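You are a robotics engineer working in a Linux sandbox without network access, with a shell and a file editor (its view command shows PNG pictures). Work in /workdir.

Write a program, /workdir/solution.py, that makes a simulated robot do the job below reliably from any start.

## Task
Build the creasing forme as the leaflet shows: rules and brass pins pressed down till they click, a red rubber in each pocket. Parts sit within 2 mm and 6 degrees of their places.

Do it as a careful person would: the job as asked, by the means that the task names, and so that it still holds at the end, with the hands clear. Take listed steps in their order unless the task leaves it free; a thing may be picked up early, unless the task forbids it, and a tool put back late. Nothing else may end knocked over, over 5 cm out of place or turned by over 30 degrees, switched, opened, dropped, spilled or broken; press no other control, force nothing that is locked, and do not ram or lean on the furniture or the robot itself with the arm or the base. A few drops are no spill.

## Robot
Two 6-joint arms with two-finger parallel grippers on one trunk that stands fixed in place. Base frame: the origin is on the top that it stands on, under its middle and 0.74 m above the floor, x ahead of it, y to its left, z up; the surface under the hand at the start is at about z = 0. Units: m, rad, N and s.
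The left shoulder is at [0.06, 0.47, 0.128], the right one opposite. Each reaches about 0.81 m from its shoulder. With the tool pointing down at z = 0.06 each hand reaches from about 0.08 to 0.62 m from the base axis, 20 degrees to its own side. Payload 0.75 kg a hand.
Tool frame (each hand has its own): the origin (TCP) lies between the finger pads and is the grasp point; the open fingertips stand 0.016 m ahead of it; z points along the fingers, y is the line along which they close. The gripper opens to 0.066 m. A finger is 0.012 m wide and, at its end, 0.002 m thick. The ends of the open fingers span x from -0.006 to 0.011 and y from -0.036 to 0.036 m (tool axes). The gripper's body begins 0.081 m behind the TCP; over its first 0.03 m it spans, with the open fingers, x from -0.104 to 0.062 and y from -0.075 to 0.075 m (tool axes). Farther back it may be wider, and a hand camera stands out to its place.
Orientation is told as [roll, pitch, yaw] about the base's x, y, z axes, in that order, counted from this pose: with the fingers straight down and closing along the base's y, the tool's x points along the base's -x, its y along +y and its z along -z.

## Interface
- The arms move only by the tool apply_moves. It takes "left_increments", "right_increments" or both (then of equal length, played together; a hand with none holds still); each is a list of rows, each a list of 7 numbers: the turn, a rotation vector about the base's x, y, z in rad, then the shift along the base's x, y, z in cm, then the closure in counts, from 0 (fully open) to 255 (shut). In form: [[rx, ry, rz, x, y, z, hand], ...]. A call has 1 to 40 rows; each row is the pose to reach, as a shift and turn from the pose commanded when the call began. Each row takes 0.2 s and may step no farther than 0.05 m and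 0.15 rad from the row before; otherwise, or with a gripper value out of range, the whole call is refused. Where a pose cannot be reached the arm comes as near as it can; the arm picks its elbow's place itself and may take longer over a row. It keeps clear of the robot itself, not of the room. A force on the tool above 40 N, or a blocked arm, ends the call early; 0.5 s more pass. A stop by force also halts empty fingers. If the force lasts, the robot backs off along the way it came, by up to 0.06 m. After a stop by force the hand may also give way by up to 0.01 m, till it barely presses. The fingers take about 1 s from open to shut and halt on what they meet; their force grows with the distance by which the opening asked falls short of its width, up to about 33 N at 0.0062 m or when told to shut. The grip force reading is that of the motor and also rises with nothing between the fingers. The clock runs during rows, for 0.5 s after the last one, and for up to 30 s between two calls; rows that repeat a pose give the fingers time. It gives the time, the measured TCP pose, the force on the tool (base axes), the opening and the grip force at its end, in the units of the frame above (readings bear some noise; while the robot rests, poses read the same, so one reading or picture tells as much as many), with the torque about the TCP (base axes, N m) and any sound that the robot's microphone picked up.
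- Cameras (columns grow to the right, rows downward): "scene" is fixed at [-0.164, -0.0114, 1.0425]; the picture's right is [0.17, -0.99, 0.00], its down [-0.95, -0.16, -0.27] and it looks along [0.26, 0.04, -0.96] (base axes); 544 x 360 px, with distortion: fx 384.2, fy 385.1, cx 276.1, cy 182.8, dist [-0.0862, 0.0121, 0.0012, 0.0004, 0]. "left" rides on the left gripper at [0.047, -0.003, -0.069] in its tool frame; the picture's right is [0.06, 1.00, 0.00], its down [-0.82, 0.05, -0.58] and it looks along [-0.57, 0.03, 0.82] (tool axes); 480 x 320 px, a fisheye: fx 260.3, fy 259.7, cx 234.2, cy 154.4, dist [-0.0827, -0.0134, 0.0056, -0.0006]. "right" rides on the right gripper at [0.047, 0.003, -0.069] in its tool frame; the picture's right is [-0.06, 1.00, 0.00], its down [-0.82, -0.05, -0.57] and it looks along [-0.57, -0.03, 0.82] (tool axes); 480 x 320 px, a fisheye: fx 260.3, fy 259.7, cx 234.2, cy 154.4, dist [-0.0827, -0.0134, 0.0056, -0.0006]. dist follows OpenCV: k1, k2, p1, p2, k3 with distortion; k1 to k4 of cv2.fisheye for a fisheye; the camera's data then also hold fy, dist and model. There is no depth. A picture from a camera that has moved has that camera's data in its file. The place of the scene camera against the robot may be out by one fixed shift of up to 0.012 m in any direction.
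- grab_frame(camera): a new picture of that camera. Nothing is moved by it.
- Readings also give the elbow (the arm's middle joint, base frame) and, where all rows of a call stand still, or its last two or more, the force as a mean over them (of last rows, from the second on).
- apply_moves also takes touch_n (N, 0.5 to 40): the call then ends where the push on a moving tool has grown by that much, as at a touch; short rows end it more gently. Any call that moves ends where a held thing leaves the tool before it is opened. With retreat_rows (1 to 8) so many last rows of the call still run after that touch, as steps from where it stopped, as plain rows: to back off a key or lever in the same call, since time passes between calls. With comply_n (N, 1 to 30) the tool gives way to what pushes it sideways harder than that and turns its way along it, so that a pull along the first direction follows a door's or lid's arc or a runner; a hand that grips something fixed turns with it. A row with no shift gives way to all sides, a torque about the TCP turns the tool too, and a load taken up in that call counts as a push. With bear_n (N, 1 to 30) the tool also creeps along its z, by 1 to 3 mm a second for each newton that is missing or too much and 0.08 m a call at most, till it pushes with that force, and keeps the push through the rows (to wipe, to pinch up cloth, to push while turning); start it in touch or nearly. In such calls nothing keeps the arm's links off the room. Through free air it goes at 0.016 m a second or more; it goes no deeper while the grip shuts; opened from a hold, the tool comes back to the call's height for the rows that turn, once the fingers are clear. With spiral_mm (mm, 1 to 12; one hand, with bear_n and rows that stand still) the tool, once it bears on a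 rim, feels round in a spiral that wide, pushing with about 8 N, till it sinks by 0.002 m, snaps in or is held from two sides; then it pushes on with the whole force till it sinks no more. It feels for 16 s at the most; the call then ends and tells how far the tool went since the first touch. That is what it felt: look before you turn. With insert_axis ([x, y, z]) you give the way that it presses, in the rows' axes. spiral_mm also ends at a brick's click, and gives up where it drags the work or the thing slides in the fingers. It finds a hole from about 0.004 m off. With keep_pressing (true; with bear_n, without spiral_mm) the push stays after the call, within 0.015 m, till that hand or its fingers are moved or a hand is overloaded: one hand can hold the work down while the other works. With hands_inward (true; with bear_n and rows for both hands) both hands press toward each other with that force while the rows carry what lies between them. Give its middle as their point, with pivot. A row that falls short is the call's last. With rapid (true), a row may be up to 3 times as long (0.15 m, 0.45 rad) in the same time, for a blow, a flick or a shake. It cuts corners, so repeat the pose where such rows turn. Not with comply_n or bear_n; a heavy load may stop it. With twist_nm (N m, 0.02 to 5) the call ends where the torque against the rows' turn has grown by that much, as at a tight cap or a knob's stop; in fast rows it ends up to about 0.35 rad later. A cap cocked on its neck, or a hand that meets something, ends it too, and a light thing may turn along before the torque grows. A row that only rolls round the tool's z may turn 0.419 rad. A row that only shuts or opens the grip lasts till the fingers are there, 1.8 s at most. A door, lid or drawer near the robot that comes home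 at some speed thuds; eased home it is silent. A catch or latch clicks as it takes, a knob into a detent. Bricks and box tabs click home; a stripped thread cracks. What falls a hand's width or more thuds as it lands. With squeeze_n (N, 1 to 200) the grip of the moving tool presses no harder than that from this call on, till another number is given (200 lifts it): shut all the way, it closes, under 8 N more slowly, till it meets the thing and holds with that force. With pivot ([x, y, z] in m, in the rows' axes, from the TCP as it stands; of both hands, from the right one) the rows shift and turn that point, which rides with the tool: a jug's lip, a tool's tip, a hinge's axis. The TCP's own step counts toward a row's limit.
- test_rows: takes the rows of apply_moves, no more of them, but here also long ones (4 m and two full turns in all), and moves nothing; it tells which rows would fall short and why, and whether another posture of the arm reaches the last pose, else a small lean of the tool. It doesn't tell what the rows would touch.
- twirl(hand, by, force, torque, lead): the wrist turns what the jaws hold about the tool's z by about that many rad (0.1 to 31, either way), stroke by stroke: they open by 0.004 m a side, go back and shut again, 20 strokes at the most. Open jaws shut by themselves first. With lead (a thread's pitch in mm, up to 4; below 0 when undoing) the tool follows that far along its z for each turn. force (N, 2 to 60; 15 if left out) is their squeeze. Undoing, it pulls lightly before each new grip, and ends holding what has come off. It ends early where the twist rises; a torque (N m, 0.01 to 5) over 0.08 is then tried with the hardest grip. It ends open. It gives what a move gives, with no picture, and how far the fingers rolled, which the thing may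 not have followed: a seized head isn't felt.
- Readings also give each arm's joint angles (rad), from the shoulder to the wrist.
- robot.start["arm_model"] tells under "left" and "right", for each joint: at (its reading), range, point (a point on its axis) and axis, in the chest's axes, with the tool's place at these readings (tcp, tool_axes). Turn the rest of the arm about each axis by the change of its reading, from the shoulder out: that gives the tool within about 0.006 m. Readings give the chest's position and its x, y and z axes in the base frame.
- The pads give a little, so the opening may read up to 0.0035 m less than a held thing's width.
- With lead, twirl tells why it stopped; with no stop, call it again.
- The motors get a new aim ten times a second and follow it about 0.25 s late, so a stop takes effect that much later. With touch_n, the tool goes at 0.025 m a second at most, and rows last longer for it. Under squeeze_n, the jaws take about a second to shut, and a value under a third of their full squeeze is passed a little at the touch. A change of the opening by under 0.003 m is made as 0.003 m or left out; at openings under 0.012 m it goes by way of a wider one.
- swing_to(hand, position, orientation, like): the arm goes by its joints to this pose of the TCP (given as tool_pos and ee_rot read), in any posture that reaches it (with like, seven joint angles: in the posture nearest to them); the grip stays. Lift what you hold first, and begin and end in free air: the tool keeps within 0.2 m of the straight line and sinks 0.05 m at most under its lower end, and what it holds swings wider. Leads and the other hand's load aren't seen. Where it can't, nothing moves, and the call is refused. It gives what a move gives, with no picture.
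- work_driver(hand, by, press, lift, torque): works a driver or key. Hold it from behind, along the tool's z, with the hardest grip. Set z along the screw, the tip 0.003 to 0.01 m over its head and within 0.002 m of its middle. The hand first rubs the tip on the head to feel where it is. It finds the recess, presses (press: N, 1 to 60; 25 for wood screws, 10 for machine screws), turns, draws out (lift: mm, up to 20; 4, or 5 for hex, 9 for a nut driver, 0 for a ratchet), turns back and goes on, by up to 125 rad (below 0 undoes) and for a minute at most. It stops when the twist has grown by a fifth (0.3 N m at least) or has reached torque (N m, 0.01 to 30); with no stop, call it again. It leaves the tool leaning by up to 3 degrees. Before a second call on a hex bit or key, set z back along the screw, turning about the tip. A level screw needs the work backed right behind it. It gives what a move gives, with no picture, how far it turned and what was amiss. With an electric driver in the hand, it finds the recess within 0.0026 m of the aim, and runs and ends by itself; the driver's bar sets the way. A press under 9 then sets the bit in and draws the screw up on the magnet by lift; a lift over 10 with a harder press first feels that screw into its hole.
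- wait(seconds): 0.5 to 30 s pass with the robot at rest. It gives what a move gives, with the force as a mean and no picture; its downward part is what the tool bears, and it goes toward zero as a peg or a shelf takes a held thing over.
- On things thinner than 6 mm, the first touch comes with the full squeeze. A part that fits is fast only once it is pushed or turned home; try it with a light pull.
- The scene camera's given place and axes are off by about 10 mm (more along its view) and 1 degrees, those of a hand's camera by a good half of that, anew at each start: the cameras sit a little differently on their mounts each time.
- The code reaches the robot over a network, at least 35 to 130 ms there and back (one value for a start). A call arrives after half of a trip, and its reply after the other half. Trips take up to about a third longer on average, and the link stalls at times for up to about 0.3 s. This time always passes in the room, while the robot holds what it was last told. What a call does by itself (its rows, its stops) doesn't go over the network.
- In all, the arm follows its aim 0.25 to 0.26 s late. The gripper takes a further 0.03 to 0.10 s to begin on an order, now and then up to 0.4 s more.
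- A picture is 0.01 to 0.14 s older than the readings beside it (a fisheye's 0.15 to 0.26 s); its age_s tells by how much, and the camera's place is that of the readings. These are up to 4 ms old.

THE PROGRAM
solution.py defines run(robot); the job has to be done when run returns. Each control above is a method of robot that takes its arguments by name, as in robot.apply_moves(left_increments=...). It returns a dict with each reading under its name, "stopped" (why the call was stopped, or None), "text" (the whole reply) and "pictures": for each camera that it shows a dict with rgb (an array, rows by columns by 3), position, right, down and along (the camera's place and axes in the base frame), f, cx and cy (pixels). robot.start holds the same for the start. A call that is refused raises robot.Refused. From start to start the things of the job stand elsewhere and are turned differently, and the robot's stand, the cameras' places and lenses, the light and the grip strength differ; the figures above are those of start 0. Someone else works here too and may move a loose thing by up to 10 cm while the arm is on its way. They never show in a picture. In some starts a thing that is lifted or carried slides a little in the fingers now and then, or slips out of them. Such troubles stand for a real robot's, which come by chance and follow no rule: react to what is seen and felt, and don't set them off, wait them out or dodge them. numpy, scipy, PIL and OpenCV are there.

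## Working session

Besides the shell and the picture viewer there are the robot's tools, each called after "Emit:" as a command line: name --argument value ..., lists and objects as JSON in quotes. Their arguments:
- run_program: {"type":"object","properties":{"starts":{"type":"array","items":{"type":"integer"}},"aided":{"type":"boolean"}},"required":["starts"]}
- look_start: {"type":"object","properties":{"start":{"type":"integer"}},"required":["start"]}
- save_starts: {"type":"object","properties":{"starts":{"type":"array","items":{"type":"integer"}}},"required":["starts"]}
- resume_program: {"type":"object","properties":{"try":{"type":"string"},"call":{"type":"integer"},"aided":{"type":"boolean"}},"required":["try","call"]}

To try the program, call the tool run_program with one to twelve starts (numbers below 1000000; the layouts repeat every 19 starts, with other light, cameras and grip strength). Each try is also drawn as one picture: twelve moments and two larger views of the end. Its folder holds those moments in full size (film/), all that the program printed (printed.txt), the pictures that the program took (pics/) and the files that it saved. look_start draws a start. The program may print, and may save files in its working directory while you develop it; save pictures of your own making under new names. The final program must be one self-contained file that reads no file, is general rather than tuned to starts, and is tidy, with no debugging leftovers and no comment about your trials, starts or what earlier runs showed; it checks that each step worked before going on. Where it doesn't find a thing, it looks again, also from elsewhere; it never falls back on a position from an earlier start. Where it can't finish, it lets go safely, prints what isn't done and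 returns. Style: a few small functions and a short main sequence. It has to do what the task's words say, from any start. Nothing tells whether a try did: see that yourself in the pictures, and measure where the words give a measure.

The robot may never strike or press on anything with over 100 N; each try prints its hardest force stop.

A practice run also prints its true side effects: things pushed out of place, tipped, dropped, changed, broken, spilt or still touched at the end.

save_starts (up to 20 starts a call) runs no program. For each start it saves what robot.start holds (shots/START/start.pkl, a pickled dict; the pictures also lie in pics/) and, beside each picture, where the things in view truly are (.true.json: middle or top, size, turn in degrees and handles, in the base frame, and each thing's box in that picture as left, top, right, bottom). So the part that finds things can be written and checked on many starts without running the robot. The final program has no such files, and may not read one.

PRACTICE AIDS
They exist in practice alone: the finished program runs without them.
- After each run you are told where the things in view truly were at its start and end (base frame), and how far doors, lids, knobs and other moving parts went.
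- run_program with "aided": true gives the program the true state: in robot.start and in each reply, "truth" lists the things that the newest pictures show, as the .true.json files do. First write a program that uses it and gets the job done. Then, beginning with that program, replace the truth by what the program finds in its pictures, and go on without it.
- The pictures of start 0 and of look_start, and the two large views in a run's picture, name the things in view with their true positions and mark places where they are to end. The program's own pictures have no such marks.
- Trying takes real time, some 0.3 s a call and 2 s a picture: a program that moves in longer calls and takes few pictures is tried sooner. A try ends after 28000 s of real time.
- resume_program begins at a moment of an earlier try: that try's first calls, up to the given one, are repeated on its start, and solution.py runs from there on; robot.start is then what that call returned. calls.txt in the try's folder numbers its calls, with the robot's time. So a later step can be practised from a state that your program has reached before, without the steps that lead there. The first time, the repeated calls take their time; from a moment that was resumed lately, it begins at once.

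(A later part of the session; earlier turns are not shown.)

```bash
cd /workdir && cat src/50_work.py
```

```text
# ---------------------------------------------------------------- choosing arm and grip

HOVER = 45 * MM
LEANS = (0, 10, -10, 20, -20, 28, -28, 35, -35)
Move = namedtuple('Move', 'cost arm grip source seat turn target target_turn')


def tips_at(depth, lean, yaw=0.0):
    """The tool's pose in a part's frame, its lowest fingertip corner that far below the part's top."""
    return at(z=5.5 * MM * abs(np.sin(lean)) - depth, yaw=yaw) @ pose((0, -lean, 0)) @ DOWN @ at(z=-FINGERTIP)


def grip_of(kind, lean, across=0):
    return tips_at(kind.grip_depth + abs(lean) / 20 * MM, lean * DEG, across * DEG)


def lean_of(grip):
    return np.arctan2(grip[0, 2], -grip[2, 2])


def overhang(T):
    """How far the hand, at this tool pose in the forme's frame, juts toward the leaflet that leans behind the forme."""
    hand = apply(T, HAND)
    return max(0, (hand[:, 1] - 0.5 * hand[:, 2] - 0.13 - np.maximum(abs(hand[:, 0]) - 0.2, 0)).max())


def strain(arm, forme, T):
    """How awkward it is to work at a tool pose: near the end of the reach, near the robot or the leaflet, or tried in vain."""
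    joints = arm.solve(at(z=HOVER) @ T)
    if joints is None or joints[2] < STRETCHED or arm.solve(T, joints) is None:
        return np.inf
    failures = sum((abs(gap(T, other)) < doubt_of(7, 15)).all() for other in arm.failed_at)
    return (8 * max(0, 1.05 - joints[2], 3.2 - 4 * joints[2], 0.75 - joints[4]) + (joints[5] / 2.4) ** 6 + 2 * joints[3] ** 2
            + overhang(inv(forme.place_for(arm)) @ T) / (10 * MM) + arm.crowding(T) / (4 * MM) + 3 * failures)


def tilting_strain(arm, top, grip):
    """How awkward it is to tilt a pin at its hole, toward the easier side."""
    poses = [top @ pose((side * PIN.tilt[0], 0, 0)) @ grip for side in (1, -1)]
    return min(arm.crowding(T) / (4 * MM) + 5 * (q is None or q[2] < 0.7) for T, q in zip(poses, map(arm.solve, poses)))


def best_turn(arm, forme, board, seat, grip, entering=False):
    """The cost and the turn of the easiest way round to hold a part in its seat."""
    top = board.place_for(arm) @ seat.top
    turns = arm.heading(top[:3, 3]) - yaw_of(top) + np.array([0, -40, 40, -80, 80]) * DEG if seat.kind is PIN else (0, np.pi)
    costs = [strain(arm, forme, top @ at(yaw=turn) @ grip) + 0.01 * k for k, turn in enumerate(turns)]
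    if entering and seat.kind is PIN:
        costs = [cost + tilting_strain(arm, top @ at(yaw=turn), grip) for cost, turn in zip(costs, turns)]
    return min(zip(costs, turns))


def best_move(arms, forme, source, seats, target):
    """The easiest way for one arm to bring a part from one of these seats to a seat of the forme."""
    best = Move(np.inf, *[None] * 7)
    for lean, arm, across in product(LEANS, arms, (0, 90) if target.kind is RUBBER else (0,)):
        grip, extra = grip_of(target.kind, lean, across), abs(lean) / 10 + across / 60
        cost, target_turn = best_turn(arm, forme, forme, target, grip, True) if extra < best.cost else (np.inf, 0)
        for seat in seats if cost + extra < best.cost else ():
            more, turn = best_turn(arm, forme, source, seat, grip)
            if cost + extra + more < best.cost:
                best = Move(cost + extra + more, arm, grip, source, seat, turn, target, target_turn)
    return best


def entry_strain(forme, move, goal):
    return abs(lean_of(move.grip)) / (10 * DEG) + best_turn(move.arm, forme, forme, goal, move.grip, True)[0]


def changes_grip(forme, move, goal):
    """Whether a pin is better taken anew on its way: if its move ends short of its hole, or another grip suits that far better."""
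    spot = Seat(PIN, *move.target.beside[:2, 3] / MM, proud=PIN.size[2])
    onward = best_move([move.arm, move.arm.other], forme, forme, [spot], goal)
    return onward.arm and (move.target is not goal or entry_strain(forme, move, goal) > entry_strain(forme, onward, goal) + 2.2)


def plan(arms, forme, source, kind):
    """The hardest empty seat, and the first move toward it: straight there, or into another empty seat on the way."""
    seats = [seat for seat in source.seats_for(kind) if seat.full]
    direct = {target: best_move(arms, forme, source, seats, target) for target in forme.seats_for(kind) if not target.full}
    goal = max(direct, key=lambda target: direct[target].cost)
    routes = [[direct[goal]]]
    if direct[goal].cost > 3:
        routes += [[first, best_move(arms, forme, forme, [stop], goal)] for stop, first in direct.items() if stop is not goal]
    return goal, min(routes, key=lambda route: sum(move.cost + 2 for move in route))[0]


# ---------------------------------------------------------------- handling a part

def width_in(grip, kind):
    return abs(grip[:3, 1]) @ kind.size


def approach(arm, board, where, heights, up=np.array([0, 0, 1])):
    """Steps down to a tool pose given in the board's frame, correcting by sight, till it is there."""
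    for count, height in enumerate(heights + heights[-1:] * 2, 1):
        goal = at(*up * height * MM) @ where
        arm.go(board.pose[arm] @ goal)
        sight(arm, board)
        miss = gap(goal, inv(board.pose[arm]) @ arm.tool)
        if count >= len(heights) and np.linalg.norm(miss[3:] * [1, 1, 0.7]) < 1.4 * MM:
            break


def holds(arm):
    width = arm.load and width_in(inv(arm.held), arm.load)
    return bool(width) and max(width - 5 * MM, 0.6 * MM) < arm.opening < width + 1.5 * MM


def close_on(arm, kind, top, grip):
    """Shuts the fingers on the part whose top is at this pose."""
    off = gap(inv(grip), inv(arm.tool) @ top)
    arm.open_to(0)
    arm.play([], squeeze_n=kind.squeeze)
    arm.load, arm.held = kind, moved(inv(grip), off * [0, 1, 0, 1, 0, 1])
    say('  closed', kind.name, show(off), 'opening', arm.opening)
    if not holds(arm):
        raise Trouble(f'the {kind.name} was not gripped')


def let_go(arm, play=7 * MM):
    arm.open_to(width_in(inv(arm.held), arm.load) + play)
    arm.load = arm.held = None
    arm.play([])


def pick(arm, board, seat, turn, grip):
    top = seat.top @ at(z=0.6 * seat.high, yaw=turn)
    arm.open_to(width_in(grip, seat.kind) + (7 if board.fixed else 14) * MM)
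    arm.travel(board.place_for(arm) @ at(z=HOVER) @ top @ grip)
    sight(arm, board, wide=True)
    approach(arm, board, top @ grip, (20, 7, 0))
    seat.full, seat.high = False, 0
    close_on(arm, seat.kind, board.pose[arm] @ top, grip)


def pull_out(arm, board):
    """Pulls the held part clear of a board in small steps, straight up and no harder than needed, so that it does not bind."""
    start, force, most = arm.tool, 1.5, 0
    depth = 1.5 * MM - foot_of(arm, board.pose[arm])[2, 3]
    while most < depth and force < 30:
        arm.want = arm.turned = arm.joints
        arm.follow([at(z=most + 3 * MM) @ start], [[0, 0, force]], dead=(0, 0))
        height = gap(start, arm.tool)[5]
        say('      pull %.1f of %.1f' % (force, depth * 1000), show(gap(start, arm.tool)), arm.reply[arm.side + '_ft_force'])
        force, most = 1.4 * force + 1 if height < most + 0.7 * MM else force, max(most, height)


def draw_out(arm, rubber):
    """Draws a rubber that stands too near the arm's base out to a free place, the hand leaning away from the base."""
    pic, start = arm.look(), rubber.pose[arm][:3, 3]
    green, lanes = colours(pic)[1], []
    for turn in np.array([0, 20, -20, 40, -40, 55, -55]) * DEG:
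        lane = at(*start[:2], 0, arm.heading(start) + turn)
        floor = apply(inv(pic.pose) @ lane, np.array([[x, y, 0] for x in range(30, 95, 6) for y in range(-30, 31, 6)]) * MM)
        clear, hidden = (pic.sample(mask, pic.pixels(floor)).mean() for mask in (green, 1.0 - pic.free))
        lanes.append((clear + 0.8 * hidden - 0.02 * abs(turn), apply(lane, [62 * MM, 0, start[2]])))
    free, end = max(lanes, key=lambda lane: lane[0])
    say('draw out', start * 1000, end * 1000, [round(float(l[0]), 2) for l in lanes])
    if free < 0.85:
        raise Trouble('there is no room beside a rubber')
    first, last = (at(*point, arm.heading(point)) @ tips_at(11 * MM, -30 * DEG) for point in (start, end))
    arm.open_to(46 * MM)
    arm.travel(first @ at(z=-60 * MM))
    sight(arm, rubber, wide=True)
    first = at(*rubber.pose[arm][:2, 3] - start[:2]) @ first
    out = (arm.forward(arm.command(arm.solve(first)))[:3, 3] - arm.shoulder) * [1, 1, 0]
    first[:3, 3] += unit(out) * max(0, 0.124 - np.linalg.norm(out))
    say('  radius', np.linalg.norm(out))
    arm.go(first, step=12 * MM)
    arm.open_to(0)
    arm.play([], squeeze_n=12)
    say('  opening', arm.opening, truth_near(arm))
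    arm.follow([at(z=5 * MM) @ moved(first, gap(first, last) * share) for share in np.linspace(0, 1, 6)] + [last])
    arm.open_to(46 * MM)
    arm.play([])
    arm.rise(HOVER)
    return at(*end)


def steps_at(pic, image, outlines, inner, outer):
    """By how much the image exceeds, so many pixels within the upper and the lower end of each outline, what lies beyond."""
    ends = np.take_along_axis(outlines, outlines[..., 1:].argsort(1)[:, [0, -1]], 1)
    inside, beyond = (np.mean([pic.sample(image, ends + [[u, v], [u, -v]], np.nan) for u in (-1, 0, 1)], 0) for v in (inner, -outer))
    return np.nan_to_num(inside - beyond)


def pin_likeness(pic, outlines):
    """How well each outline fits a held pin: the brass ends at its foot, and its top is an even disc with a sharp rim."""
    colour, rim = pic.log_colour(), outlines[:, PIN.corners[:, 2] == 0]
    spokes = rim - rim.mean(1, keepdims=True)
    normals = unit(spokes / np.maximum(abs(spokes).max(1, keepdims=True), 1) ** 2)
    across = normals * np.minimum(1.2, 0.6 * (spokes * normals).sum(-1, keepdims=True))
    places = rim + across, rim - across, np.hstack([rim - 0.7 * spokes, rim - 0.3 * spokes])
    outer, inner, disc = (np.array([pic.sample(image, pixels) for image in colour]) for pixels in places)
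    sharpness = np.log(np.linalg.norm(outer - inner, axis=0) + 0.05).mean(1)
    mottle = np.log(np.linalg.norm(disc - disc.mean(2, keepdims=True), axis=0).mean(1) + 0.03)
    foot = steps_at(pic, np.minimum(np.tanh(np.subtract(*colour[PIN.tint]) / 2), 0.35), outlines, 1.5, 1.5)[:, 0]
    return np.exp(6 * foot + 2.5 * sharpness - 0.5 * mottle)


def likeness(pic, kind, outlines):
    """How well each outline fits a held part: its tint ends there."""
    if kind is PIN:
        return pin_likeness(pic, outlines)
    return steps_at(pic, np.tanh(np.subtract(*pic.log_colour()[kind.tint]) / 2), outlines, 2.3, 0.7).sum(1)


def check_hold(arm, pic):
    """Finds how far the part has slid sideways in the fingers, and a pin swung; a swing too small to be sure of counts as none."""
    kind = arm.load
    section = apply(arm.held, kind.corners[kind.corners[:, 2] == 0] if kind in RULES else kind.corners) * [1, kind is PIN, 1]
    slides, swings = np.array(list(product(np.arange(-10, 10, 0.2), np.arange(-48, 49, 1.5) if kind is PIN else [0]))).T
    pads, level = at(z=FINGERTIP - 4 * MM), np.cross([0, 1, 0], arm.held[:3, 2])
    shifts = [pads @ pose((0, swing * DEG, 0), level * slide * MM) @ inv(pads) for slide, swing in zip(slides, swings)]
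    outlines = pic.pixels(np.array([apply(inv(arm.camera) @ shift, section) for shift in shifts]))
    scores = likeness(pic, kind, outlines) * np.exp(-0.5 * ((slides / 8) ** 2 + (swings / 40) ** 2))
    say('  raw swing', swings[scores.argmax()]) if kind is PIN else 0
    if abs(swings[scores.argmax()]) < 7:
        scores[swings != 0] = 0
    say('  hold', round(scores.max(), 3), round(slides[scores.argmax()], 1), swings[scores.argmax()], truth_near(arm))
    note(what='hold', fit=dict(pose=inv(arm.camera) @ shifts[scores.argmax()] @ arm.held, hits=np.ones(1)), camera=arm.camera, held=arm.held, load=kind.name)
    if scores.max() > 0.025:
        arm.held = shifts[scores.argmax()] @ arm.held


def foot_of(arm, mouth):
    """The pose of the held part's underside, seen from a seat's mouth."""
    return inv(mouth) @ arm.tool @ arm.held @ at(z=-arm.load.size[2])


def tool_for(arm, foot):
    return foot @ at(z=arm.load.size[2]) @ inv(arm.held)


def tamp(arm, forme, beside):
    """Presses the held part on the board, which shows how deep it sits in the fingers, and levels a lightly held one."""
    approach(arm, forme, tool_for(arm, beside), (9,))
    spot = forme.pose[arm] @ beside
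    targets = [tool_for(arm, spot @ at(z=height * MM)) for height in (5, 2, 0, -1, -1.5)]
    arm.follow(targets, np.linspace([0, 0, 0], [0, 0, -4], 5), spot[:3, 3], squeeze_n=PIN.squeeze if arm.load is PIN else 20)
    arm.play([], squeeze_n=arm.load.squeeze)
    sight(arm, forme)
    foot = gap(at(), foot_of(arm, forme.pose[arm] @ beside))
    say('  tamp', show(foot), truth_near(arm))
    height, swing = arm.load.size[2], abs(arm.held[1, :3])
    arm.held = arm.held @ at(z=-height) @ pose(-foot[:3] * swing, (0, 0, -foot[5])) @ at(z=height)


def tipped(arm, foot):
    """A pose for the held part's foot; tipped, no more than a pin recovers from, if the hand would lean down onto other parts."""
    lean = lean_of(inv(arm.held))
    return foot @ pose((0, np.clip(lean - np.clip(lean, -37 * DEG, 42 * DEG), -12 * DEG, 12 * DEG) * (arm.load is PIN), 0))


def stand(arm, forme, seat, turn):
    """Stands the held part beside a seat and lets go of it, and leaves a pin; gives the place where it stands."""
    tamp(arm, forme, tipped(arm, seat.beside @ at(yaw=turn)))
    foot = foot_of(arm, forme.pose[arm])
    spot = Seat(arm.load, *foot[:2, 3] / MM, yaw_of(foot) / DEG, arm.load.size[2], True)
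    arm.relax()
    let_go(arm, (7 if spot.kind is PIN else 5) * MM)
    arm.settle()
    if spot.kind is PIN:
        spot.goal = seat.goal
        forme.spots.append(spot)
        say('  stood', show(gap(at(), foot)), truth_near(arm))
        arm.rise(HOVER)
    return spot


def regrip(arm, forme, spot, grip):
    """Takes a part anew that was just stood on the board: a pin from above, any other without leaving its sides."""
    if spot.kind is PIN:
        pick(arm, forme, spot, 0, grip)
        tamp(arm, forme, spot.pose)
    else:
        approach(arm, forme, spot.top @ grip, (0,))
        close_on(arm, spot.kind, forme.pose[arm] @ spot.top, grip)


# A part goes in corner first: the corner is swept against the seat's side and then its end, and the part is set upright.
# Each stage leads to a row in so many steps. Its second half is repeated if the corner then stands too high or too deep.
#                       shift (mm)       share of tilt  push (N)         steps  highest
#                       along across up  roll pitch     along across up
RULE_ENTRY = np.array([[-3.0, -1.7, 2.0, 1, 1, 0.0, 0.0, 0.0, 0, 0.0],
                       [-3.0, -1.7, -1.0, 1, 1, 0.0, 0.0, -2.4, 2, 0.3],
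                       [-3.0, 0.5, -1.7, 1, 1, 0.0, 0.8, -2.8, 7, -0.6],
                       [-3.0, 0.0, -2.8, 0, 1, 0.0, 0.0, -1.6, 5, -1.8],
                       [1.5, 0.0, -3.2, 0, 1, 1.3, 0.0, -1.5, 3, -1.8],
                       [1.2, 0.0, -4.2, 0, 0, 1.0, 0.0, -1.8, 4, -1.5]])
RUBBER_ENTRY = np.array([[-2.0, -2.0, 2.0, 1, 1, 0.0, 0.0, 0.0, 0, 0.0],
                         [-2.0, -2.0, -1.8, 1, 1, 0.0, 0.0, -0.3, 3, -0.7],
                         [0.7, 0.7, -2.8, 1, 1, 0.4, 0.4, -0.7, 3, -1.4],
                         [0.3, 0.3, -3.2, 0, 0, 0.2, 0.2, -1.5, 4, -1.2]])
PIN_ENTRY = np.array([[0.0, -3.0, 2.0, 1, 1, 0.0, 0.0, 0.0, 0, 0.0],
                      [0.0, -3.0, -2.5, 1, 1, 0.0, 0.0, -1.0, 3, -1.2],
                      [0.0, -0.5, -4.0, 1, 1, 0.0, 0.4, -2.5, 4, -2.2],
                      [0.0, 0.3, -3.8, 0, 0, 0.0, 0.2, -2.5, 6, -1.2]])
DEEPEST = -4.8
PIN_AIMS, PIN_SWAYS = (0, 0, 2, 0, -2, 0), (1.4, -2.8, -1.4, 4.2, 1.4, -2.8)


def tilted(arm, mouth, way, step):
    """The tool pose for a step of an entry. The columns of way point along, across and up, toward the leading corner."""
    corner = way @ (arm.load.size * [0.5, 0.5, 0])
    roll, pitch = np.cross([0, 0, 1], way.T[1::-1]) * (arm.load.tilt * step[3:5])[:, None]
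    return tool_for(arm, mouth @ pose(pitch, corner + way @ step[:3] * MM) @ pose(roll) @ at(*-corner))


def ways_in(arm, forme, mouth):
    """The ways within reach to lead the held part into a mouth, best first: toward the shoulder, or for a pin off the leaflet."""
    frame, found = forme.pose[arm] @ mouth, []
    inward = np.where((arm.shoulder - frame[:3, 3]) @ frame[:3, :2] > 0, 1, -1)
    ways = [np.diag([*inward * signs, 1]) for signs in product((0,) if arm.load is PIN else (1, -1), (1, -1))]
    if arm.load is PIN:
        ways.sort(key=lambda way: overhang(tilted(arm, mouth, way, RULE_ENTRY[0])) // (10 * MM))
    for way in ways:
        T = tilted(arm, frame, way, RULE_ENTRY[0])
        joints = arm.solve(at(z=12 * MM) @ T, arm.want)
        if joints is not None and joints[2] > STRETCHED:
            awkward = joints[2] < min(0.8, arm.want[2] - 0.1) or arm.crowding(T) > 18 * MM
            found.append((awkward, arm.crowding(T) // (6 * MM), len(found), way))
    if not found:
        raise Trouble(f'the {arm.load.name} cannot be tilted at its seat')
    return [way for awkward, _, _, way in sorted(found) if awkward == min(found)[0]]


def enter(arm, forme, mouth, attempt):
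    """Leads the held part into the mouth of its seat; at some later attempts, by another corner.
    A long rule is borne down more lightly, as its far corner would swing it in the fingers."""
    ways, stages = ways_in(arm, forme, mouth), {RUBBER: RUBBER_ENTRY, PIN: PIN_ENTRY}.get(arm.load, RULE_ENTRY)
    way = ways[(0, 0, 1, 0, 2, 0)[attempt] % len(ways)]
    corner, lower, weight = way @ (arm.load.size * [0.5, 0.5, 0]), 0, 0.7 if arm.load is LONG else 1
    approach(arm, forme, tilted(arm, mouth, way, stages[0]), (12, 6, 1))
    say('  enter', attempt, len(ways), np.diag(way)[:2], 'q2 %.2f' % arm.joints[2], 'miss')
    for start, end in zip(stages, stages[1:]):
        steps, rolled, upright = np.linspace(start, end, int(end[8]) + 1)[1:], end[3] == 1, not end[4]
        for steps in (steps, steps[len(steps) // 2:]):
            frame = forme.pose[arm] @ mouth
            targets = [at(z=-lower * MM) @ tilted(arm, frame, way, step) for step in steps]
            arm.follow(targets, steps[:, 5:8] * [1, 1, weight] @ (frame[:3, :3] @ way).T, apply(frame, corner),
                       dead=(0.03 * rolled, 0.012 if upright else 0.03))
            sight(arm, forme)
            along, across, up = (apply(foot_of(arm, forme.pose[arm] @ mouth), corner) - corner) @ way / MM
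            say('    stage', np.array([along, across, up]), 'low %.1f' % lower, truth_near(arm))
            if max(along, across) > 3.5:
                raise Trouble('the corner slid over the seat')
            if DEEPEST < up < end[9] or upright:
                break
            lower = np.clip(lower + up - np.clip(up, DEEPEST + 1, end[9] - 0.7), -2.5, 2.5)
        if up > end[9] and not rolled:
            raise Trouble('the corner does not sink into the seat')


def press(arm, forme, where, point, limits, sways=()):
    """Presses down toward a tool pose in small steps, no harder than needed or than the limits for the way and its end,
    till something clicks. Gives the height that was left. The pose and the point pressed are in the forme's frame.
    Where it sticks on the way, it first shifts by each of the sways (mm, along the tool's x)."""
    force, least, sways = 1.5, np.inf, list(sways)
    while True:
        high = gap(forme.pose[arm] @ where, arm.tool)[5]
        stuck, least = least - high < 0.7 * MM, min(least, high)
        down = int(least < (3.5 if limits[1] else 6) * MM)
        if stuck and sways and not down and force > 3:
            where = at(*unit(where[:2, 0]) * sways.pop(0) * MM * (1 if least > 7 * MM else 0.5)) @ where
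        else:
            force = 1.4 * force + 1 if stuck else max(force, down * min(5.5, limits[1]))
        target = forme.pose[arm] @ where
        say('      push %.1f high %.1f sw %d' % (force, high * 1000, len(sways)), show(gap(at(), inv(target) @ arm.tool))[3:5], arm.heard, truth_near(arm))
        if arm.clicked or force > limits[down] or high < -4 * MM:
            break
        arm.want = arm.turned = arm.joints
        arm.follow([at(z=max(high - 2.5 * MM, -0.5 * MM)) @ target], [[0, 0, -force]], apply(forme.pose[arm], point), (0, 0))
        if high > 7 * MM:
            sight(arm, forme)
    say('  pushed %.1f left %.1f' % (force, least * 1000), arm.heard, truth_near(arm))
    arm.relax()
    return max(least, high - 1 * MM)


def look_over(arm, forme, beside):
    arm.rise(22 * MM)
    arm.go(forme.pose[arm] @ tool_for(arm, beside @ at(z=22 * MM)))
    check_hold(arm, sight(arm, forme))


def bring_over(arm, forme, seat, turn):
    """Brings the held part to the place beside a seat, and makes sure of how it sits in the fingers."""
    beside = tipped(arm, seat.beside @ at(yaw=turn))
    arm.travel(forme.pose[arm] @ tool_for(arm, beside @ at(z=35 * MM)))
    sight(arm, forme, wide=True)
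    if not holds(arm):
        raise Trouble(f'the {arm.load.name} is no longer held')
    tamp(arm, forme, beside)
    look_over(arm, forme, beside)


def make_ready(arm, forme, seat, turn, grip, anew):
    """Brings the held part over a seat, and takes it anew if it sits badly in the fingers."""
    bring_over(arm, forme, seat, turn)
    off = gap(grip @ at(z=FINGERTIP), inv(arm.held) @ at(z=FINGERTIP))
    say('  off', show(off))
    if anew or np.linalg.norm(off[:3]) > 9.5 * DEG or np.hypot(*off[3:5]) > 0.4 * arm.load.size[0] or not -3.5 * MM < off[5] < 2.5 * MM:
        regrip(arm, forme, stand(arm, forme, seat, turn), grip)
        look_over(arm, forme, seat.beside @ at(yaw=turn))


def insert(arm, forme, seat, turn, attempt):
    """Leads the held part into a seat and pushes it down; a rule or pin that binds on the way is pressed home once let go."""
    aside, sways = (PIN_AIMS[attempt] * MM, PIN_SWAYS) if arm.load is PIN else (0, ())
    mouth, depth = seat.pose @ at(yaw=turn) @ at(x=aside), arm.load.size[2] - arm.load.proud
    enter(arm, forme, mouth, attempt)
    limits, enough = ((4, 4), 1.4 * MM) if arm.load is RUBBER else ((6, 18 * (seat.goal is seat)), depth - 5 * MM)
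    seat.high = press(arm, forme, tool_for(arm, mouth @ at(z=-depth)), mouth[:3, 3], limits, sways)
    if seat.high > enough:
        raise Trouble(f'the {arm.load.name} does not go down')


def place(arm, forme, seat, turn, grip):
    """Tries a few times to put the held part in a seat of the forme; tells whether that worked."""
    arm.heard = ''
    for attempt in range(6):
        try:
            arm.rise(30 * MM if attempt else 55 * MM)
            make_ready(arm, forme, seat, turn, grip, attempt == 3)
            insert(arm, forme, seat, turn, attempt)
        except Trouble:
            if not arm.clicked:
                if holds(arm):
                    continue
                raise
        let_go(arm)
        seat.full, seat.fast = True, arm.clicked or seat.kind is RUBBER and seat.goal is seat
        arm.rise(HOVER)
        say('  placed', attempt, arm.heard, truth_near(arm, (forme.pose[arm] @ seat.pose)[:3, 3]))
        return True
    return False


def press_home(arms, forme, seat, along):
    """Presses a part down with the shut fingertips, so far along it from its middle; tells whether it stands in its seat."""
    top = seat.top @ at(x=along * seat.kind.size[0])
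    options = [(lean / 10 + 2 * np.cos(turn * DEG) ** 2, arm, top @ tips_at(0, lean * DEG, turn * DEG) @ at(x=-5 * MM * (lean > 0)))
               for arm in arms for lean in (0, 12, 24, 35) for turn in range(0, 360, 30)]
    _, arm, where = min(options, key=lambda o: o[0] + strain(o[1], forme, forme.pose[o[1]] @ o[2]))
    arm.open_to(3 * MM)
    arm.travel(forme.pose[arm] @ at(z=35 * MM) @ where)
    arm.heard = ''
    sight(arm, forme, wide=True)
    approach(arm, forme, where, (13,))
    say('  home', along, arm.side)
    try:
        left = press(arm, forme, where, top[:3, 3], (20 if seat.kind is PIN else 10, 30))
        seat.high = max(left, 0)
        return abs(left) < 3.5 * MM
    finally:
        seat.fast = arm.clicked
        arm.rise(HOVER)


# ---------------------------------------------------------------- setting a fallen rule upright

def flat_grip(kind, turn):
    """The tool's pose, in the frame of a rule's face, to hold it near one end by the edges, or a short one by the ends."""
    if kind is SHORT:
        return tips_at(kind.size[1], 0, turn + 90 * DEG)
    return at(yaw=turn) @ at(x=-min(kind.size[0] / 2 - 4 * MM, 28 * MM)) @ tips_at(kind.size[1], 0)


def pick_lying(arm, forme, rule):
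    """Takes a fallen rule with the fingertips on what it lies on. Another time, it is taken the other way round."""
    grip = min((flat_grip(rule.kind, turn) for turn in (0, np.pi)), key=lambda grip: strain(arm, forme, rule.pose[arm] @ grip))
    arm.failed_at.append(rule.pose[arm] @ grip)
    arm.open_to(width_in(rule.kind.face @ grip, rule.kind) + 9 * MM)
    arm.travel(at(z=HOVER) @ levelled(rule.pose[arm]) @ grip)
    arm.heard = ''
    for wide in (True, False):
        sight(arm, rule, wide)
        arm.go(at(z=22 * MM) @ levelled(rule.pose[arm]) @ grip)
    sight(arm, forme, wide=True)
    floor = inv(forme.pose[arm]) @ at(z=-BOARD_TOP - 5 * MM) @ levelled(rule.pose[arm]) @ grip
    press(arm, forme, floor, floor[:3, 3], (6, 6))
    close_on(arm, rule.kind, arm.tool @ inv(rule.kind.face @ grip), rule.kind.face @ grip)
    arm.rise(0.1)
    say('  up', arm.opening, truth_near(arm))


def offer(giver, forme, facing, ways):
    """Holds a rule out aslant over the forme, in the easiest of these ways, a face toward one arm and the top toward the other."""
    top = at(*forme.pose[giver][:2, 3], 0.13, np.pi * (facing.shoulder[1] < 0)) @ pose((45 * DEG, 0, 0))
    giver.held = min((giver.held @ way for way in ways), key=lambda held: strain(giver, forme, top @ inv(held)))
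    giver.travel(top @ inv(giver.held))
    sight(giver, forme, wide=True)
    say('  offered', giver.joints, giver.opening, truth_near(giver))
    if not holds(giver):
        raise Trouble(f'the {giver.load.name} is no longer held')
    return inv(forme.pose[giver]) @ giver.tool @ giver.held


def take_over(taker, forme, top, grip):
    """Takes the rule that the other hand offers, with its top at this pose in the forme's frame."""
    giver, where = taker.other, top @ grip
    taker.open_to(width_in(grip, giver.load) + 16 * MM)
    taker.travel(forme.pose[taker] @ where @ at(z=-60 * MM))
    sight(taker, forme, wide=True)
    approach(taker, forme, where, (22, 0), -where[:3, 2])
    say('  taking', taker.joints, truth_near(taker))
    close_on(taker, giver.load, forme.pose[taker] @ top, grip)
    let_go(giver, 12 * MM)
    giver.go(giver.tool @ at(z=-50 * MM), step=12 * MM)
    say('  handed', taker.opening, truth_near(taker))


def hand_over(giver, forme):
    """Turns a rule that is held flat the other way up and passes it to the other hand; gives that hand's move to a seat."""
    kind, seat = giver.load, Seat(giver.load, 0, 0)
    seat.top = offer(giver, forme, giver, [pose((0, np.pi, 0), (0, 0, -kind.size[2]))])
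    moves = [best_move([giver.other], forme, forme, [seat], target) for target in forme.seats_for(kind) if not target.full]
    move = min(moves, key=lambda move: move.cost)
    if move.arm is None:
        raise Trouble(f'the {kind.name} cannot be handed over')
    take_over(move.arm, forme, seat.top @ at(yaw=move.turn), at(z=-1 * MM) @ move.grip)
    return move


def hand_back(giver, forme):
    """Passes a rule that was just picked from its seat to the other hand, which holds it flat."""
    top = offer(giver, forme, giver.other, [at(), at(yaw=np.pi)])
    grip = giver.load.face @ at(z=-4 * MM) @ flat_grip(giver.load, np.pi * (inv(giver.held)[0, 3] < 0))
    take_over(giver.other, forme, top, grip)
```

```bash
cd /workdir && cat src/60_main.py; sed -n 1,400p runs/058_start3822/out.txt | grep -v "sight\|pull" | cut -c1-190 | sed -n 10,110p
```

```text
# ---------------------------------------------------------------- the job

def find_forme(arms, forme):
    def confirm(arm, rough):
        calibrate(arm, forme, rough)
        calibrate(arm.other, forme, rough)
        if (abs(gap(*forme.anchor.values())) > doubt_of(15, 80)).any():
            forme.anchor.clear()
            raise Trouble('the two hands see the forme differently')

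    search(arms, forme.name, lambda pic: spot_boards(pic, forme.size), confirm)


def find_rubber(arms):
    def confirm(arm, rough):
        rubber = survey_loose(arm, LooseRubber(), rough)
        if np.linalg.norm((rubber.pose[arm][:3, 3] - arm.shoulder)[:2]) < 0.148:
            rubber = survey_loose(arm, rubber, draw_out(arm, rubber))
        return rubber

    return search(arms, RUBBER.name, spot_rubbers, confirm)


def find_rack(arms, forme, racks, kind):
    """The rack that the next part of this kind comes from. If it seems to have none left, it is looked over once more."""
    rack = next(rack for rack in racks if rack.seats_for(kind))

    def confirm(arm, rough):
        if survey(arm, racks, rough) is not rack:
            raise Trouble('that is the other rack')
        if not any(seat.full for seat in rack.seats_for(kind)):
            pic = arm.look()
            for seat in rack.seats_for(kind):
                leans = [rack.pose[arm] @ at(*seat.pose[:3, 1] * lean * MM) for lean in np.arange(-4.5, 5, 1.5)]
                seat.full = any((filled(pic, inv(pic.pose) @ T, seat) or 0) > 0.4 for T in leans)

    if not rack.pose or not any(seat.full for seat in rack.seats_for(kind)):
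        rack.pose.clear()
        search(arms, rack.name, lambda pic: spot_boards(pic, rack.size, [board for board in [forme] + racks if board.pose]), confirm)
    return rack


def fetch(move):
    """Picks the part of a move. If that fails, the pose is avoided from then on, and a loose source is looked for anew."""
    try:
        pick(move.arm, move.source, move.seat, move.turn, move.grip)
    except Trouble:
        move.arm.failed_at.append(move.source.place_for(move.arm) @ move.seat.top @ at(yaw=move.turn) @ move.grip)
        if not move.source.fixed:
            move.source.pose.clear()
        raise


def deliver(forme, move, goal):
    """Puts the held part in the seat of its move or, failing that, in an easier one, from where it can be taken on."""
    arm, grip = move.arm, move.grip
    empty = [(*best_turn(arm, forme, forme, seat, grip, True), seat) for seat in forme.seats_for(goal.kind) if not seat.full]
    others = sorted((way for way in empty if way[0] < 5 and way[2] is not move.target), key=lambda way: way[0])
    for _, turn, seat in ([(0, move.target_turn, move.target)] + others[:1]) * 2:
        seat.goal = goal
        if place(arm, forme, seat, turn, grip):
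            return
        say('  GAVE UP at', seat.pose[:2, 3] * 1000)
        arm.failed_at.append(forme.pose[arm] @ seat.top @ at(yaw=turn) @ grip)
    arm.rise(30 * MM)
    tamp(arm, forme, seat.beside @ at(yaw=turn))
    raise Trouble(f'the {goal.kind.name} does not go in')


def set_down(forme, move, goal):
    """Stands the held pin beside the seat of its move, from where it is taken on; failing that, puts it in."""
    move.target.goal = goal
    for _ in range(2):
        with suppress(Trouble):
            move.arm.rise(55 * MM)
            bring_over(move.arm, forme, move.target, move.target_turn)
            stand(move.arm, forme, move.target, move.target_turn)
        if not move.arm.load:
            return
    deliver(forme, move, goal)


def carry(forme, move, goal):
    """Brings a part one seat or spot farther. One that leaves the fingers over a seat is next felt for in that seat."""
    if move.arm is None:
        raise Trouble(f'no {goal.kind.name} can be brought to its place')
    say(move.seat.kind.name, [(move.arm.side, round(float(move.cost), 1), round(np.degrees(np.arccos(-move.grip[2, 2]))), move.target.pose[:2, 3] * 1000)], goal is move.target, move.arm.reply.get('clock'))
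    finish = set_down if goal.kind is PIN and move.seat not in forme.spots and changes_grip(forme, move, goal) else deliver
    if not move.arm.load:
        fetch(move)
    try:
        if goal.kind is not RUBBER:
            pull_out(move.arm, move.source)
        finish(forme, move, goal)
    except Trouble:
        say('LOST?', move.arm.opening, move.arm.heard, truth_lost(move.arm, move.seat.kind))
        for board in (forme, move.source) if move.arm.load else ():
            for seat in board.seats_for(goal.kind):
                seat.full |= np.linalg.norm(gap(board.pose[move.arm] @ seat.top, move.arm.tool)[3:5]) < 18 * MM
        raise


def make_fast(arms, forme, seat):
    """Presses on a rule or pin that has not clicked: on its middle, and if it stands well there, on its ends."""
    for along in {RUBBER: (), PIN: (0,)}.get(seat.kind, (0, 0.35, -0.35)):
        with suppress(Trouble):
            if not press_home(arms, forme, seat, along):
                break
        if seat.fast:
            break


def find_fallen(arms, forme, racks, kind):
    """If a rule of this kind is missing, looks for it where the last mishap was, unless it has been tried for too often."""
    missing = sum(seat.full for board in [forme] + racks for seat in board.seats_for(kind)) < len(forme.seats_for(kind))
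    if kind in RULES and missing and forme.mishap is not None and forme.retrieved.count(kind) < 4:
        with suppress(Trouble):
            return survey_loose(nearest_arm(arms, forme.mishap), LyingRule(kind, forme.mishap), forme.mishap)
    return None


def bring_next(arms, forme, racks, kind):
    """Brings one more part to the forme, a fallen one first."""
    fallen = find_fallen(arms, forme, racks, kind)
    if fallen:
        arm = next(iter(fallen.pose))
        forme.retrieved.append(kind)
        pick_lying(arm, forme, fallen)
        move = hand_over(arm, forme)
        goal = move.target
    else:
        goal, move = plan(arms, forme, find_rubber(arms) if kind is RUBBER else find_rack(arms, forme, racks, kind), kind)
    carry(forme, move, goal)


def see_to(arms, forme, seat):
    """Presses a loose part home, or else sets it in anew; a rule that had fallen and goes down but won't click, the other way up."""
    goal = seat if seat.goal.full else seat.goal
    if goal is seat:
        make_fast(arms, forme, seat)
    if seat.fast:
        return
    move = best_move(arms, forme, forme, [seat], goal)
    if move.arm and goal is seat and seat.kind in forme.retrieved and seat.high < 2 * MM:
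        fetch(move)
        move.arm.rise(0.1)
        seat.full = not holds(move.arm)
        hand_back(move.arm, forme)
        move = hand_over(move.arm.other, forme)
        goal = move.target
    carry(forme, move, goal)


def next_step(arms, forme, racks, kind):
    """Finds the forme, or sees to a part that stands loose in it, or else brings the next one."""
    loose = [seat for seat in forme.spots + forme.seats_for(kind) if seat.full and not seat.fast]
    if len(forme.anchor) < len(arms):
        find_forme(arms, forme)
    elif loose:
        see_to(arms, forme, loose[0])
    else:
        bring_next(arms, forme, racks, kind)


def clear_away(arms):
    """Lowers what the hands hold to the boards' height, lets go of it, and takes them off the work."""
    for arm in arms:
        with suppress(Trouble):
            if holds(arm):
                arm.go(at(z=min(BOARD_TOP - foot_of(arm, at())[2, 3], 0)) @ arm.tool, step=10 * MM)
        for _ in range(3):
            with suppress(Trouble):
                if arm.load:
                    let_go(arm)
                if not arm.parked:
                    arm.rise(HOVER)
                    arm.park()


def fit_all(arms, forme, racks, kind):
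    """Fits the parts of one kind, starting afresh after each mishap."""
    for _ in range(20):
        checkpoint(arms, [forme] + racks)
        try:
            next_step(arms, forme, racks, kind)
        except Trouble as trouble:
            print(f'Starting afresh: {trouble}.')
            forme.mishap = next((levelled(arm.tool) for arm in arms if arm.load), forme.mishap)
            clear_away(arms)
        if all(seat.fast for seat in forme.seats_for(kind)):
            return True
    return False


def run(robot):
    arms = [Arm(robot, side) for side in ('left', 'right')]
    arms[0].other, arms[1].other = arms[::-1]
    forme, racks = make_boards()
    for kind in RULES + [RUBBER, PIN]:
        if not fit_all(arms, forme, racks, kind):
            break
    clear_away(arms)
    missing = [seat.kind.name for seat in forme.seats if not seat.fast]
    print('Not fitted: ' + ', '.join(missing) + '.' if missing else 'The forme is built.')
    say('END', missing, final_truth(arms))
survey forme 752 0.99 0.95 [ -0.68  -1.16  92.82 177.25  39.48  15.22]
offsets [ 0.   -0.4   0.13  1.07  0.82 -0.18] [169.25  35.66] 93.2607601587 [0.01 0.03 0.   0.   0.   0.01]
fingers 175 0.9831460674157303 [  0.04  -0.13   0.38 -12.     6.81   4.89]
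offsets [-0.   -1.1   0.08  1.18  1.7  -0.18] [163.79  43.84] 92.93980397387446 [0.02 0.03 0.   0.   0.   0.03]
offsets [ 0.02 -0.83 -0.36  1.63  1.62  2.42] [164.1   44.34] 90.52924763956649 [0.86 0.44 0.1  0.12 0.76 0.54]
offsets [-0.02 -0.63 -0.7   1.32  1.84  1.06] [165.42  43.91] 91.71295468842374 [1.17 0.64 0.7  1.05 1.47 0.49]
offsets [ 0.11 -0.63 -0.71  1.37  1.91  1.14] [163.7   44.39] 91.74371855601059 [1.45 0.87 0.65 1.68 1.02 0.53]
offsets [ 0.13 -0.93 -0.18  1.54  1.69  1.93] [163.02  43.91] 90.94298503622937 [1.42 0.75 1.19 1.86 1.23 0.78]
checkpoint 26
survey rack of long rules 235 0.66 0.94 [   0.82   -1.33   58.7   142.93 -243.77   19.29]
long rule [('right', 0.1, 0, array([0., 0.]))] False 91.2
  closed long rule [ 0.21 -0.31  0.16 -0.15 -1.22 -0.72] opening 0.0017
  tamp [-0.22 -0.3  -0.16  0.46 -0.73 -0.86] long c [0.175, 0.047, 0.029] y-90 t0 [0.017, 0.04] dz17.8
  hold 0.089 -5.8 0.0 long c [0.175, 0.047, 0.05] y-90 t0 [0.038, 0.062] dz19.2
  off [ 0.    0.01  0.    5.53  0.   -1.58]
  enter 0 2 [-1 -1] q2 1.46 miss
    stage [-3.15 -1.51 -1.99] low 0.0 long c [0.182, 0.039, 0.032] y-88 t13 [0.017, 0.047] dz17.4
    stage [-3.65  0.79 -4.45] low 0.0 long c [0.182, 0.037, 0.029] y-90 t13 [0.015, 0.044] dz18.2
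    stage [-4.49  0.33 -4.75] low 0.0 long c [0.183, 0.04, 0.029] y-90 t4 [0.014, 0.043] dz18.5
    stage [ 4.5  -0.04 -5.1 ] low 0.0 long c [0.174, 0.04, 0.028] y-90 t3 [0.014, 0.042] dz18.7
  failed the corner slid over the seat
  tamp [ 0.09  0.34  0.05 -0.9  -0.26 -0.02] long c [0.18, 0.048, 0.029] y-90 t1 [0.017, 0.04] dz18.2
  hold 0.09 0.4 0.0 long c [0.182, 0.047, 0.049] y-90 t0 [0.038, 0.061] dz19.1
  off [ 0.    0.35  0.    5.21  0.   -1.63]
  enter 1 2 [-1 -1] q2 1.45 miss
    stage [-2.84  0.1  -2.64] low 0.0 long c [0.181, 0.038, 0.031] y-89 t13 [0.015, 0.047] dz18.1
    stage [-3.12  0.62 -3.89] low 0.0 long c [0.182, 0.037, 0.03] y-90 t14 [0.014, 0.046] dz17.9
    stage [-3.17  0.32 -4.06] low 0.0 long c [0.182, 0.04, 0.03] y-91 t6 [0.014, 0.046] dz18.7
    stage [ 4.85  0.17 -4.01] low 0.0 long c [0.174, 0.04, 0.029] y-90 t5 [0.013, 0.045] dz17.6
  failed the corner slid over the seat
  tamp [ 0.13 -0.15  0.08  0.58 -0.03 -0.11] long c [0.181, 0.048, 0.029] y-90 t0 [0.017, 0.04] dz18.2
  hold 0.064 -1.0 0.0 long c [0.181, 0.048, 0.053] y-90 t0 [0.041, 0.065] dz18.3
  off [ 0.    0.2   0.    6.18  0.   -1.73]
  enter 2 2 [ 1 -1] q2 1.40 miss
    stage [-3.01 -0.97 -0.35] low 0.0 long c [0.18, 0.039, 0.032] y-92 t13 [0.017, 0.047] dz18.1
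    stage [-3.28  1.69 -2.21] low 0.0 long c [0.18, 0.036, 0.03] y-91 t12 [0.017, 0.044] dz18.5
    stage [-1.68 -0.29 -2.36] low 0.0 long c [0.181, 0.04, 0.03] y-91 t2 [0.017, 0.043] dz17.4
    stage [11.78  1.8  -3.02] low 0.0 long c [0.195, 0.039, 0.029] y-91 t1 [0.017, 0.041] dz19.1
  failed the corner slid over the seat
  tamp [ 0.29 -0.05  0.2   0.94  0.35 -0.5 ] long c [0.182, 0.048, 0.029] y-90 t0 [0.017, 0.04] dz17.6
  hold 0.054 2.2 0.0 long c [0.182, 0.048, 0.053] y-91 t0 [0.041, 0.064] dz17.1
  off [ 0.    0.15  0.    3.96  0.   -2.22]
  tamp [ 0.64 -0.07 -0.34 -0.92  0.03 -0.36] long c [0.178, 0.048, 0.029] y-91 t0 [0.017, 0.04] dz16.8
  closed long rule [-0.39 -0.16  0.03  0.49 -0.25  0.47] opening 0.0017
  hold 0.095 -4.0 0.0 long c [0.18, 0.047, 0.052] y-90 t0 [0.04, 0.064] dz20.2
  enter 3 2 [-1 -1] q2 1.45 miss
    stage [-3.42  0.09 -2.59] low 0.0 long c [0.185, 0.038, 0.032] y-88 t13 [0.015, 0.048] dz18.8
    stage [-3.03  0.86 -4.17] low 0.0 long c [0.185, 0.037, 0.03] y-90 t14 [0.014, 0.046] dz19.3
    stage [-3.13  0.27 -3.86] low 0.0 long c [0.185, 0.039, 0.03] y-91 t6 [0.014, 0.046] dz20.2
    stage [ 7.93  0.22 -6.12] low 0.0 long c [0.174, 0.04, 0.027] y-90 t5 [0.012, 0.043] dz19.8
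  failed the corner slid over the seat
  tamp [ 0.04 -0.12  0.35  0.39 -0.69  0.02] long c [0.184, 0.047, 0.029] y-90 t1 [0.017, 0.04] dz20.3
  hold 0.051 1.2 0.0 long c [0.184, 0.047, 0.05] y-90 t0 [0.038, 0.062] dz21.1
  off [0.   0.04 0.   3.24 0.   0.5 ]
  enter 4 2 [-1 -1] q2 1.45 miss
    stage [-3.88  0.13 -2.33] low 0.0 long c [0.185, 0.038, 0.032] y-89 t13 [0.016, 0.048] dz19.0
    stage [-4.43  0.72 -3.57] low 0.0 long c [0.185, 0.037, 0.03] y-90 t14 [0.014, 0.046] dz19.8
    stage [-5.1   0.29 -3.7 ] low 0.0 long c [0.186, 0.039, 0.03] y-91 t6 [0.014, 0.046] dz20.4
    stage [ 6.92  0.43 -4.12] low 0.0 long c [0.174, 0.04, 0.029] y-90 t5 [0.014, 0.044] dz19.8
  failed the corner slid over the seat
  tamp [-0.03 -0.57  0.57  0.4   0.2  -0.12] long c [0.182, 0.048, 0.029] y-90 t1 [0.017, 0.04] dz19.8
  hold 0.044 -5.0 0.0 long c [0.183, 0.047, 0.05] y-90 t0 [0.038, 0.061] dz19.7
  off [ 0.   -0.53  0.    8.1   0.    0.42]
  enter 5 2 [-1 -1] q2 1.45 miss
    stage [-3.25 -1.42 -1.78] low 0.0 long c [0.189, 0.039, 0.033] y-89 t13 [0.017, 0.048] dz18.8
    stage [-4.21  0.8  -4.08] low 0.0 long c [0.19, 0.037, 0.03] y-90 t14 [0.015, 0.045] dz19.6
    stage [-3.49  0.18 -5.19] low 0.0 long c [0.189, 0.04, 0.029] y-90 t5 [0.014, 0.044] dz20.5
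    stage [-3.57  0.22 -3.9 ] low -1.4 long c [0.189, 0.039, 0.03] y-90 t5 [0.015, 0.046] dz19.8
    stage [11.33  0.43 -6.47] low -1.4 long c [0.174, 0.04, 0.027] y-90 t4 [0.012, 0.041] dz20.0
  failed the corner slid over the seat
  GAVE UP at [0. 0.]
  tamp [ 0.14  0.28  0.34 -0.09  0.3   0.03] long c [0.187, -0.068, 0.029] y-90 t1 [0.017, 0.04] dz20.5
  hold 0.067 2.8 0.0 long c [0.188, -0.069, 0.051] y-91 t0 [0.04, 0.063] dz21.5
  off [ 0.   -0.25  0.    5.37  0.    0.41]
  enter 0 4 [-1 -1] q2 1.91 miss
    stage [-4.41 -1.23 -2.62] low 0.0 long c [0.187, -0.061, 0.031] y-89 t13 [0.017, 0.046] dz20.5
    stage [-3.86  0.98 -3.37] low 0.0 long c [0.186, -0.063, 0.031] y-90 t13 [0.016, 0.045] dz19.6
    stage [-4.24  1.08 -2.59] low 0.0 long c [0.187, -0.061, 0.031] y-90 t4 [0.017, 0.046] dz20.7
    stage [ 8.42 -0.32 -4.8 ] low 0.0 long c [0.174, -0.06, 0.028] y-90 t3 [0.015, 0.042] dz20.3
  failed the corner slid over the seat
  tamp [-0.03 -0.27 -0.06  0.22  0.44 -0.34] long c [0.184, -0.068, 0.029] y-90 t1 [0.017, 0.04] dz20.2
  hold 0.06 -4.8 0.0 long c [0.185, -0.069, 0.051] y-91 t0 [0.04, 0.063] dz20.8
  off [ 0.   -0.52  0.   10.1   0.    0.1 ]
  enter 1 4 [-1 -1] q2 1.90 miss
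    stage [-2.7  -0.6  -3.28] low 0.0 long c [0.19, -0.062, 0.031] y-89 t14 [0.015, 0.047] dz19.4
    stage [-2.71  0.78 -4.52] low 0.0 long c [0.19, -0.063, 0.03] y-90 t15 [0.014, 0.046] dz19.3
    stage [-4.02  0.2  -5.09] low 0.0 long c [0.191, -0.06, 0.03] y-90 t6 [0.014, 0.046] dz19.4
    stage [-2.51  0.3  -3.86] low -1.3 long c [0.19, -0.06, 0.03] y-90 t6 [0.015, 0.046] dz20.3
    stage [ 9.54 -0.28 -4.45] low -1.3 long c [0.178, -0.06, 0.029] y-90 t5 [0.014, 0.044] dz19.0
  failed the corner slid over the seat
  tamp [-0.21 -0.21 -0.06  0.04 -0.99 -0.04] long c [0.189, -0.069, 0.029] y-90 t1 [0.017, 0.04] dz19.6
  hold 0.064 0.6 0.0 long c [0.19, -0.069, 0.051] y-90 t0 [0.039, 0.063] dz20.9
  off [ 0.   -0.73  0.    9.45  0.    0.1 ]
  enter 2 4 [-1  1] q2 1.49 miss
    stage [-2.43 -2.17 -1.8 ] low 0.0 long c [0.189, -0.059, 0.032] y-91 t13 [0.017, 0.048] dz19.6
    stage [-1.39  0.14 -3.4 ] low 0.0 long c [0.188, -0.058, 0.031] y-91 t12 [0.016, 0.046] dz19.3
    stage [-0.98 -0.39 -3.87] low 0.0 long c [0.188, -0.06, 0.03] y-90 t5 [0.015, 0.045] dz19.9
    stage [ 9.53  0.25 -4.07] low 0.0 long c [0.177, -0.06, 0.029] y-90 t4 [0.015, 0.044] dz20.3
  failed the corner slid over the seat
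  tamp [-0.04 -0.07  0.02  0.08 -0.87 -0.2 ] long c [0.188, -0.069, 0.029] y-90 t1 [0.017, 0.04] dz20.1
  hold 0.058 5.6 0.0 long c [0.189, -0.068, 0.051] y-91 t0 [0.039, 0.063] dz20.6
```

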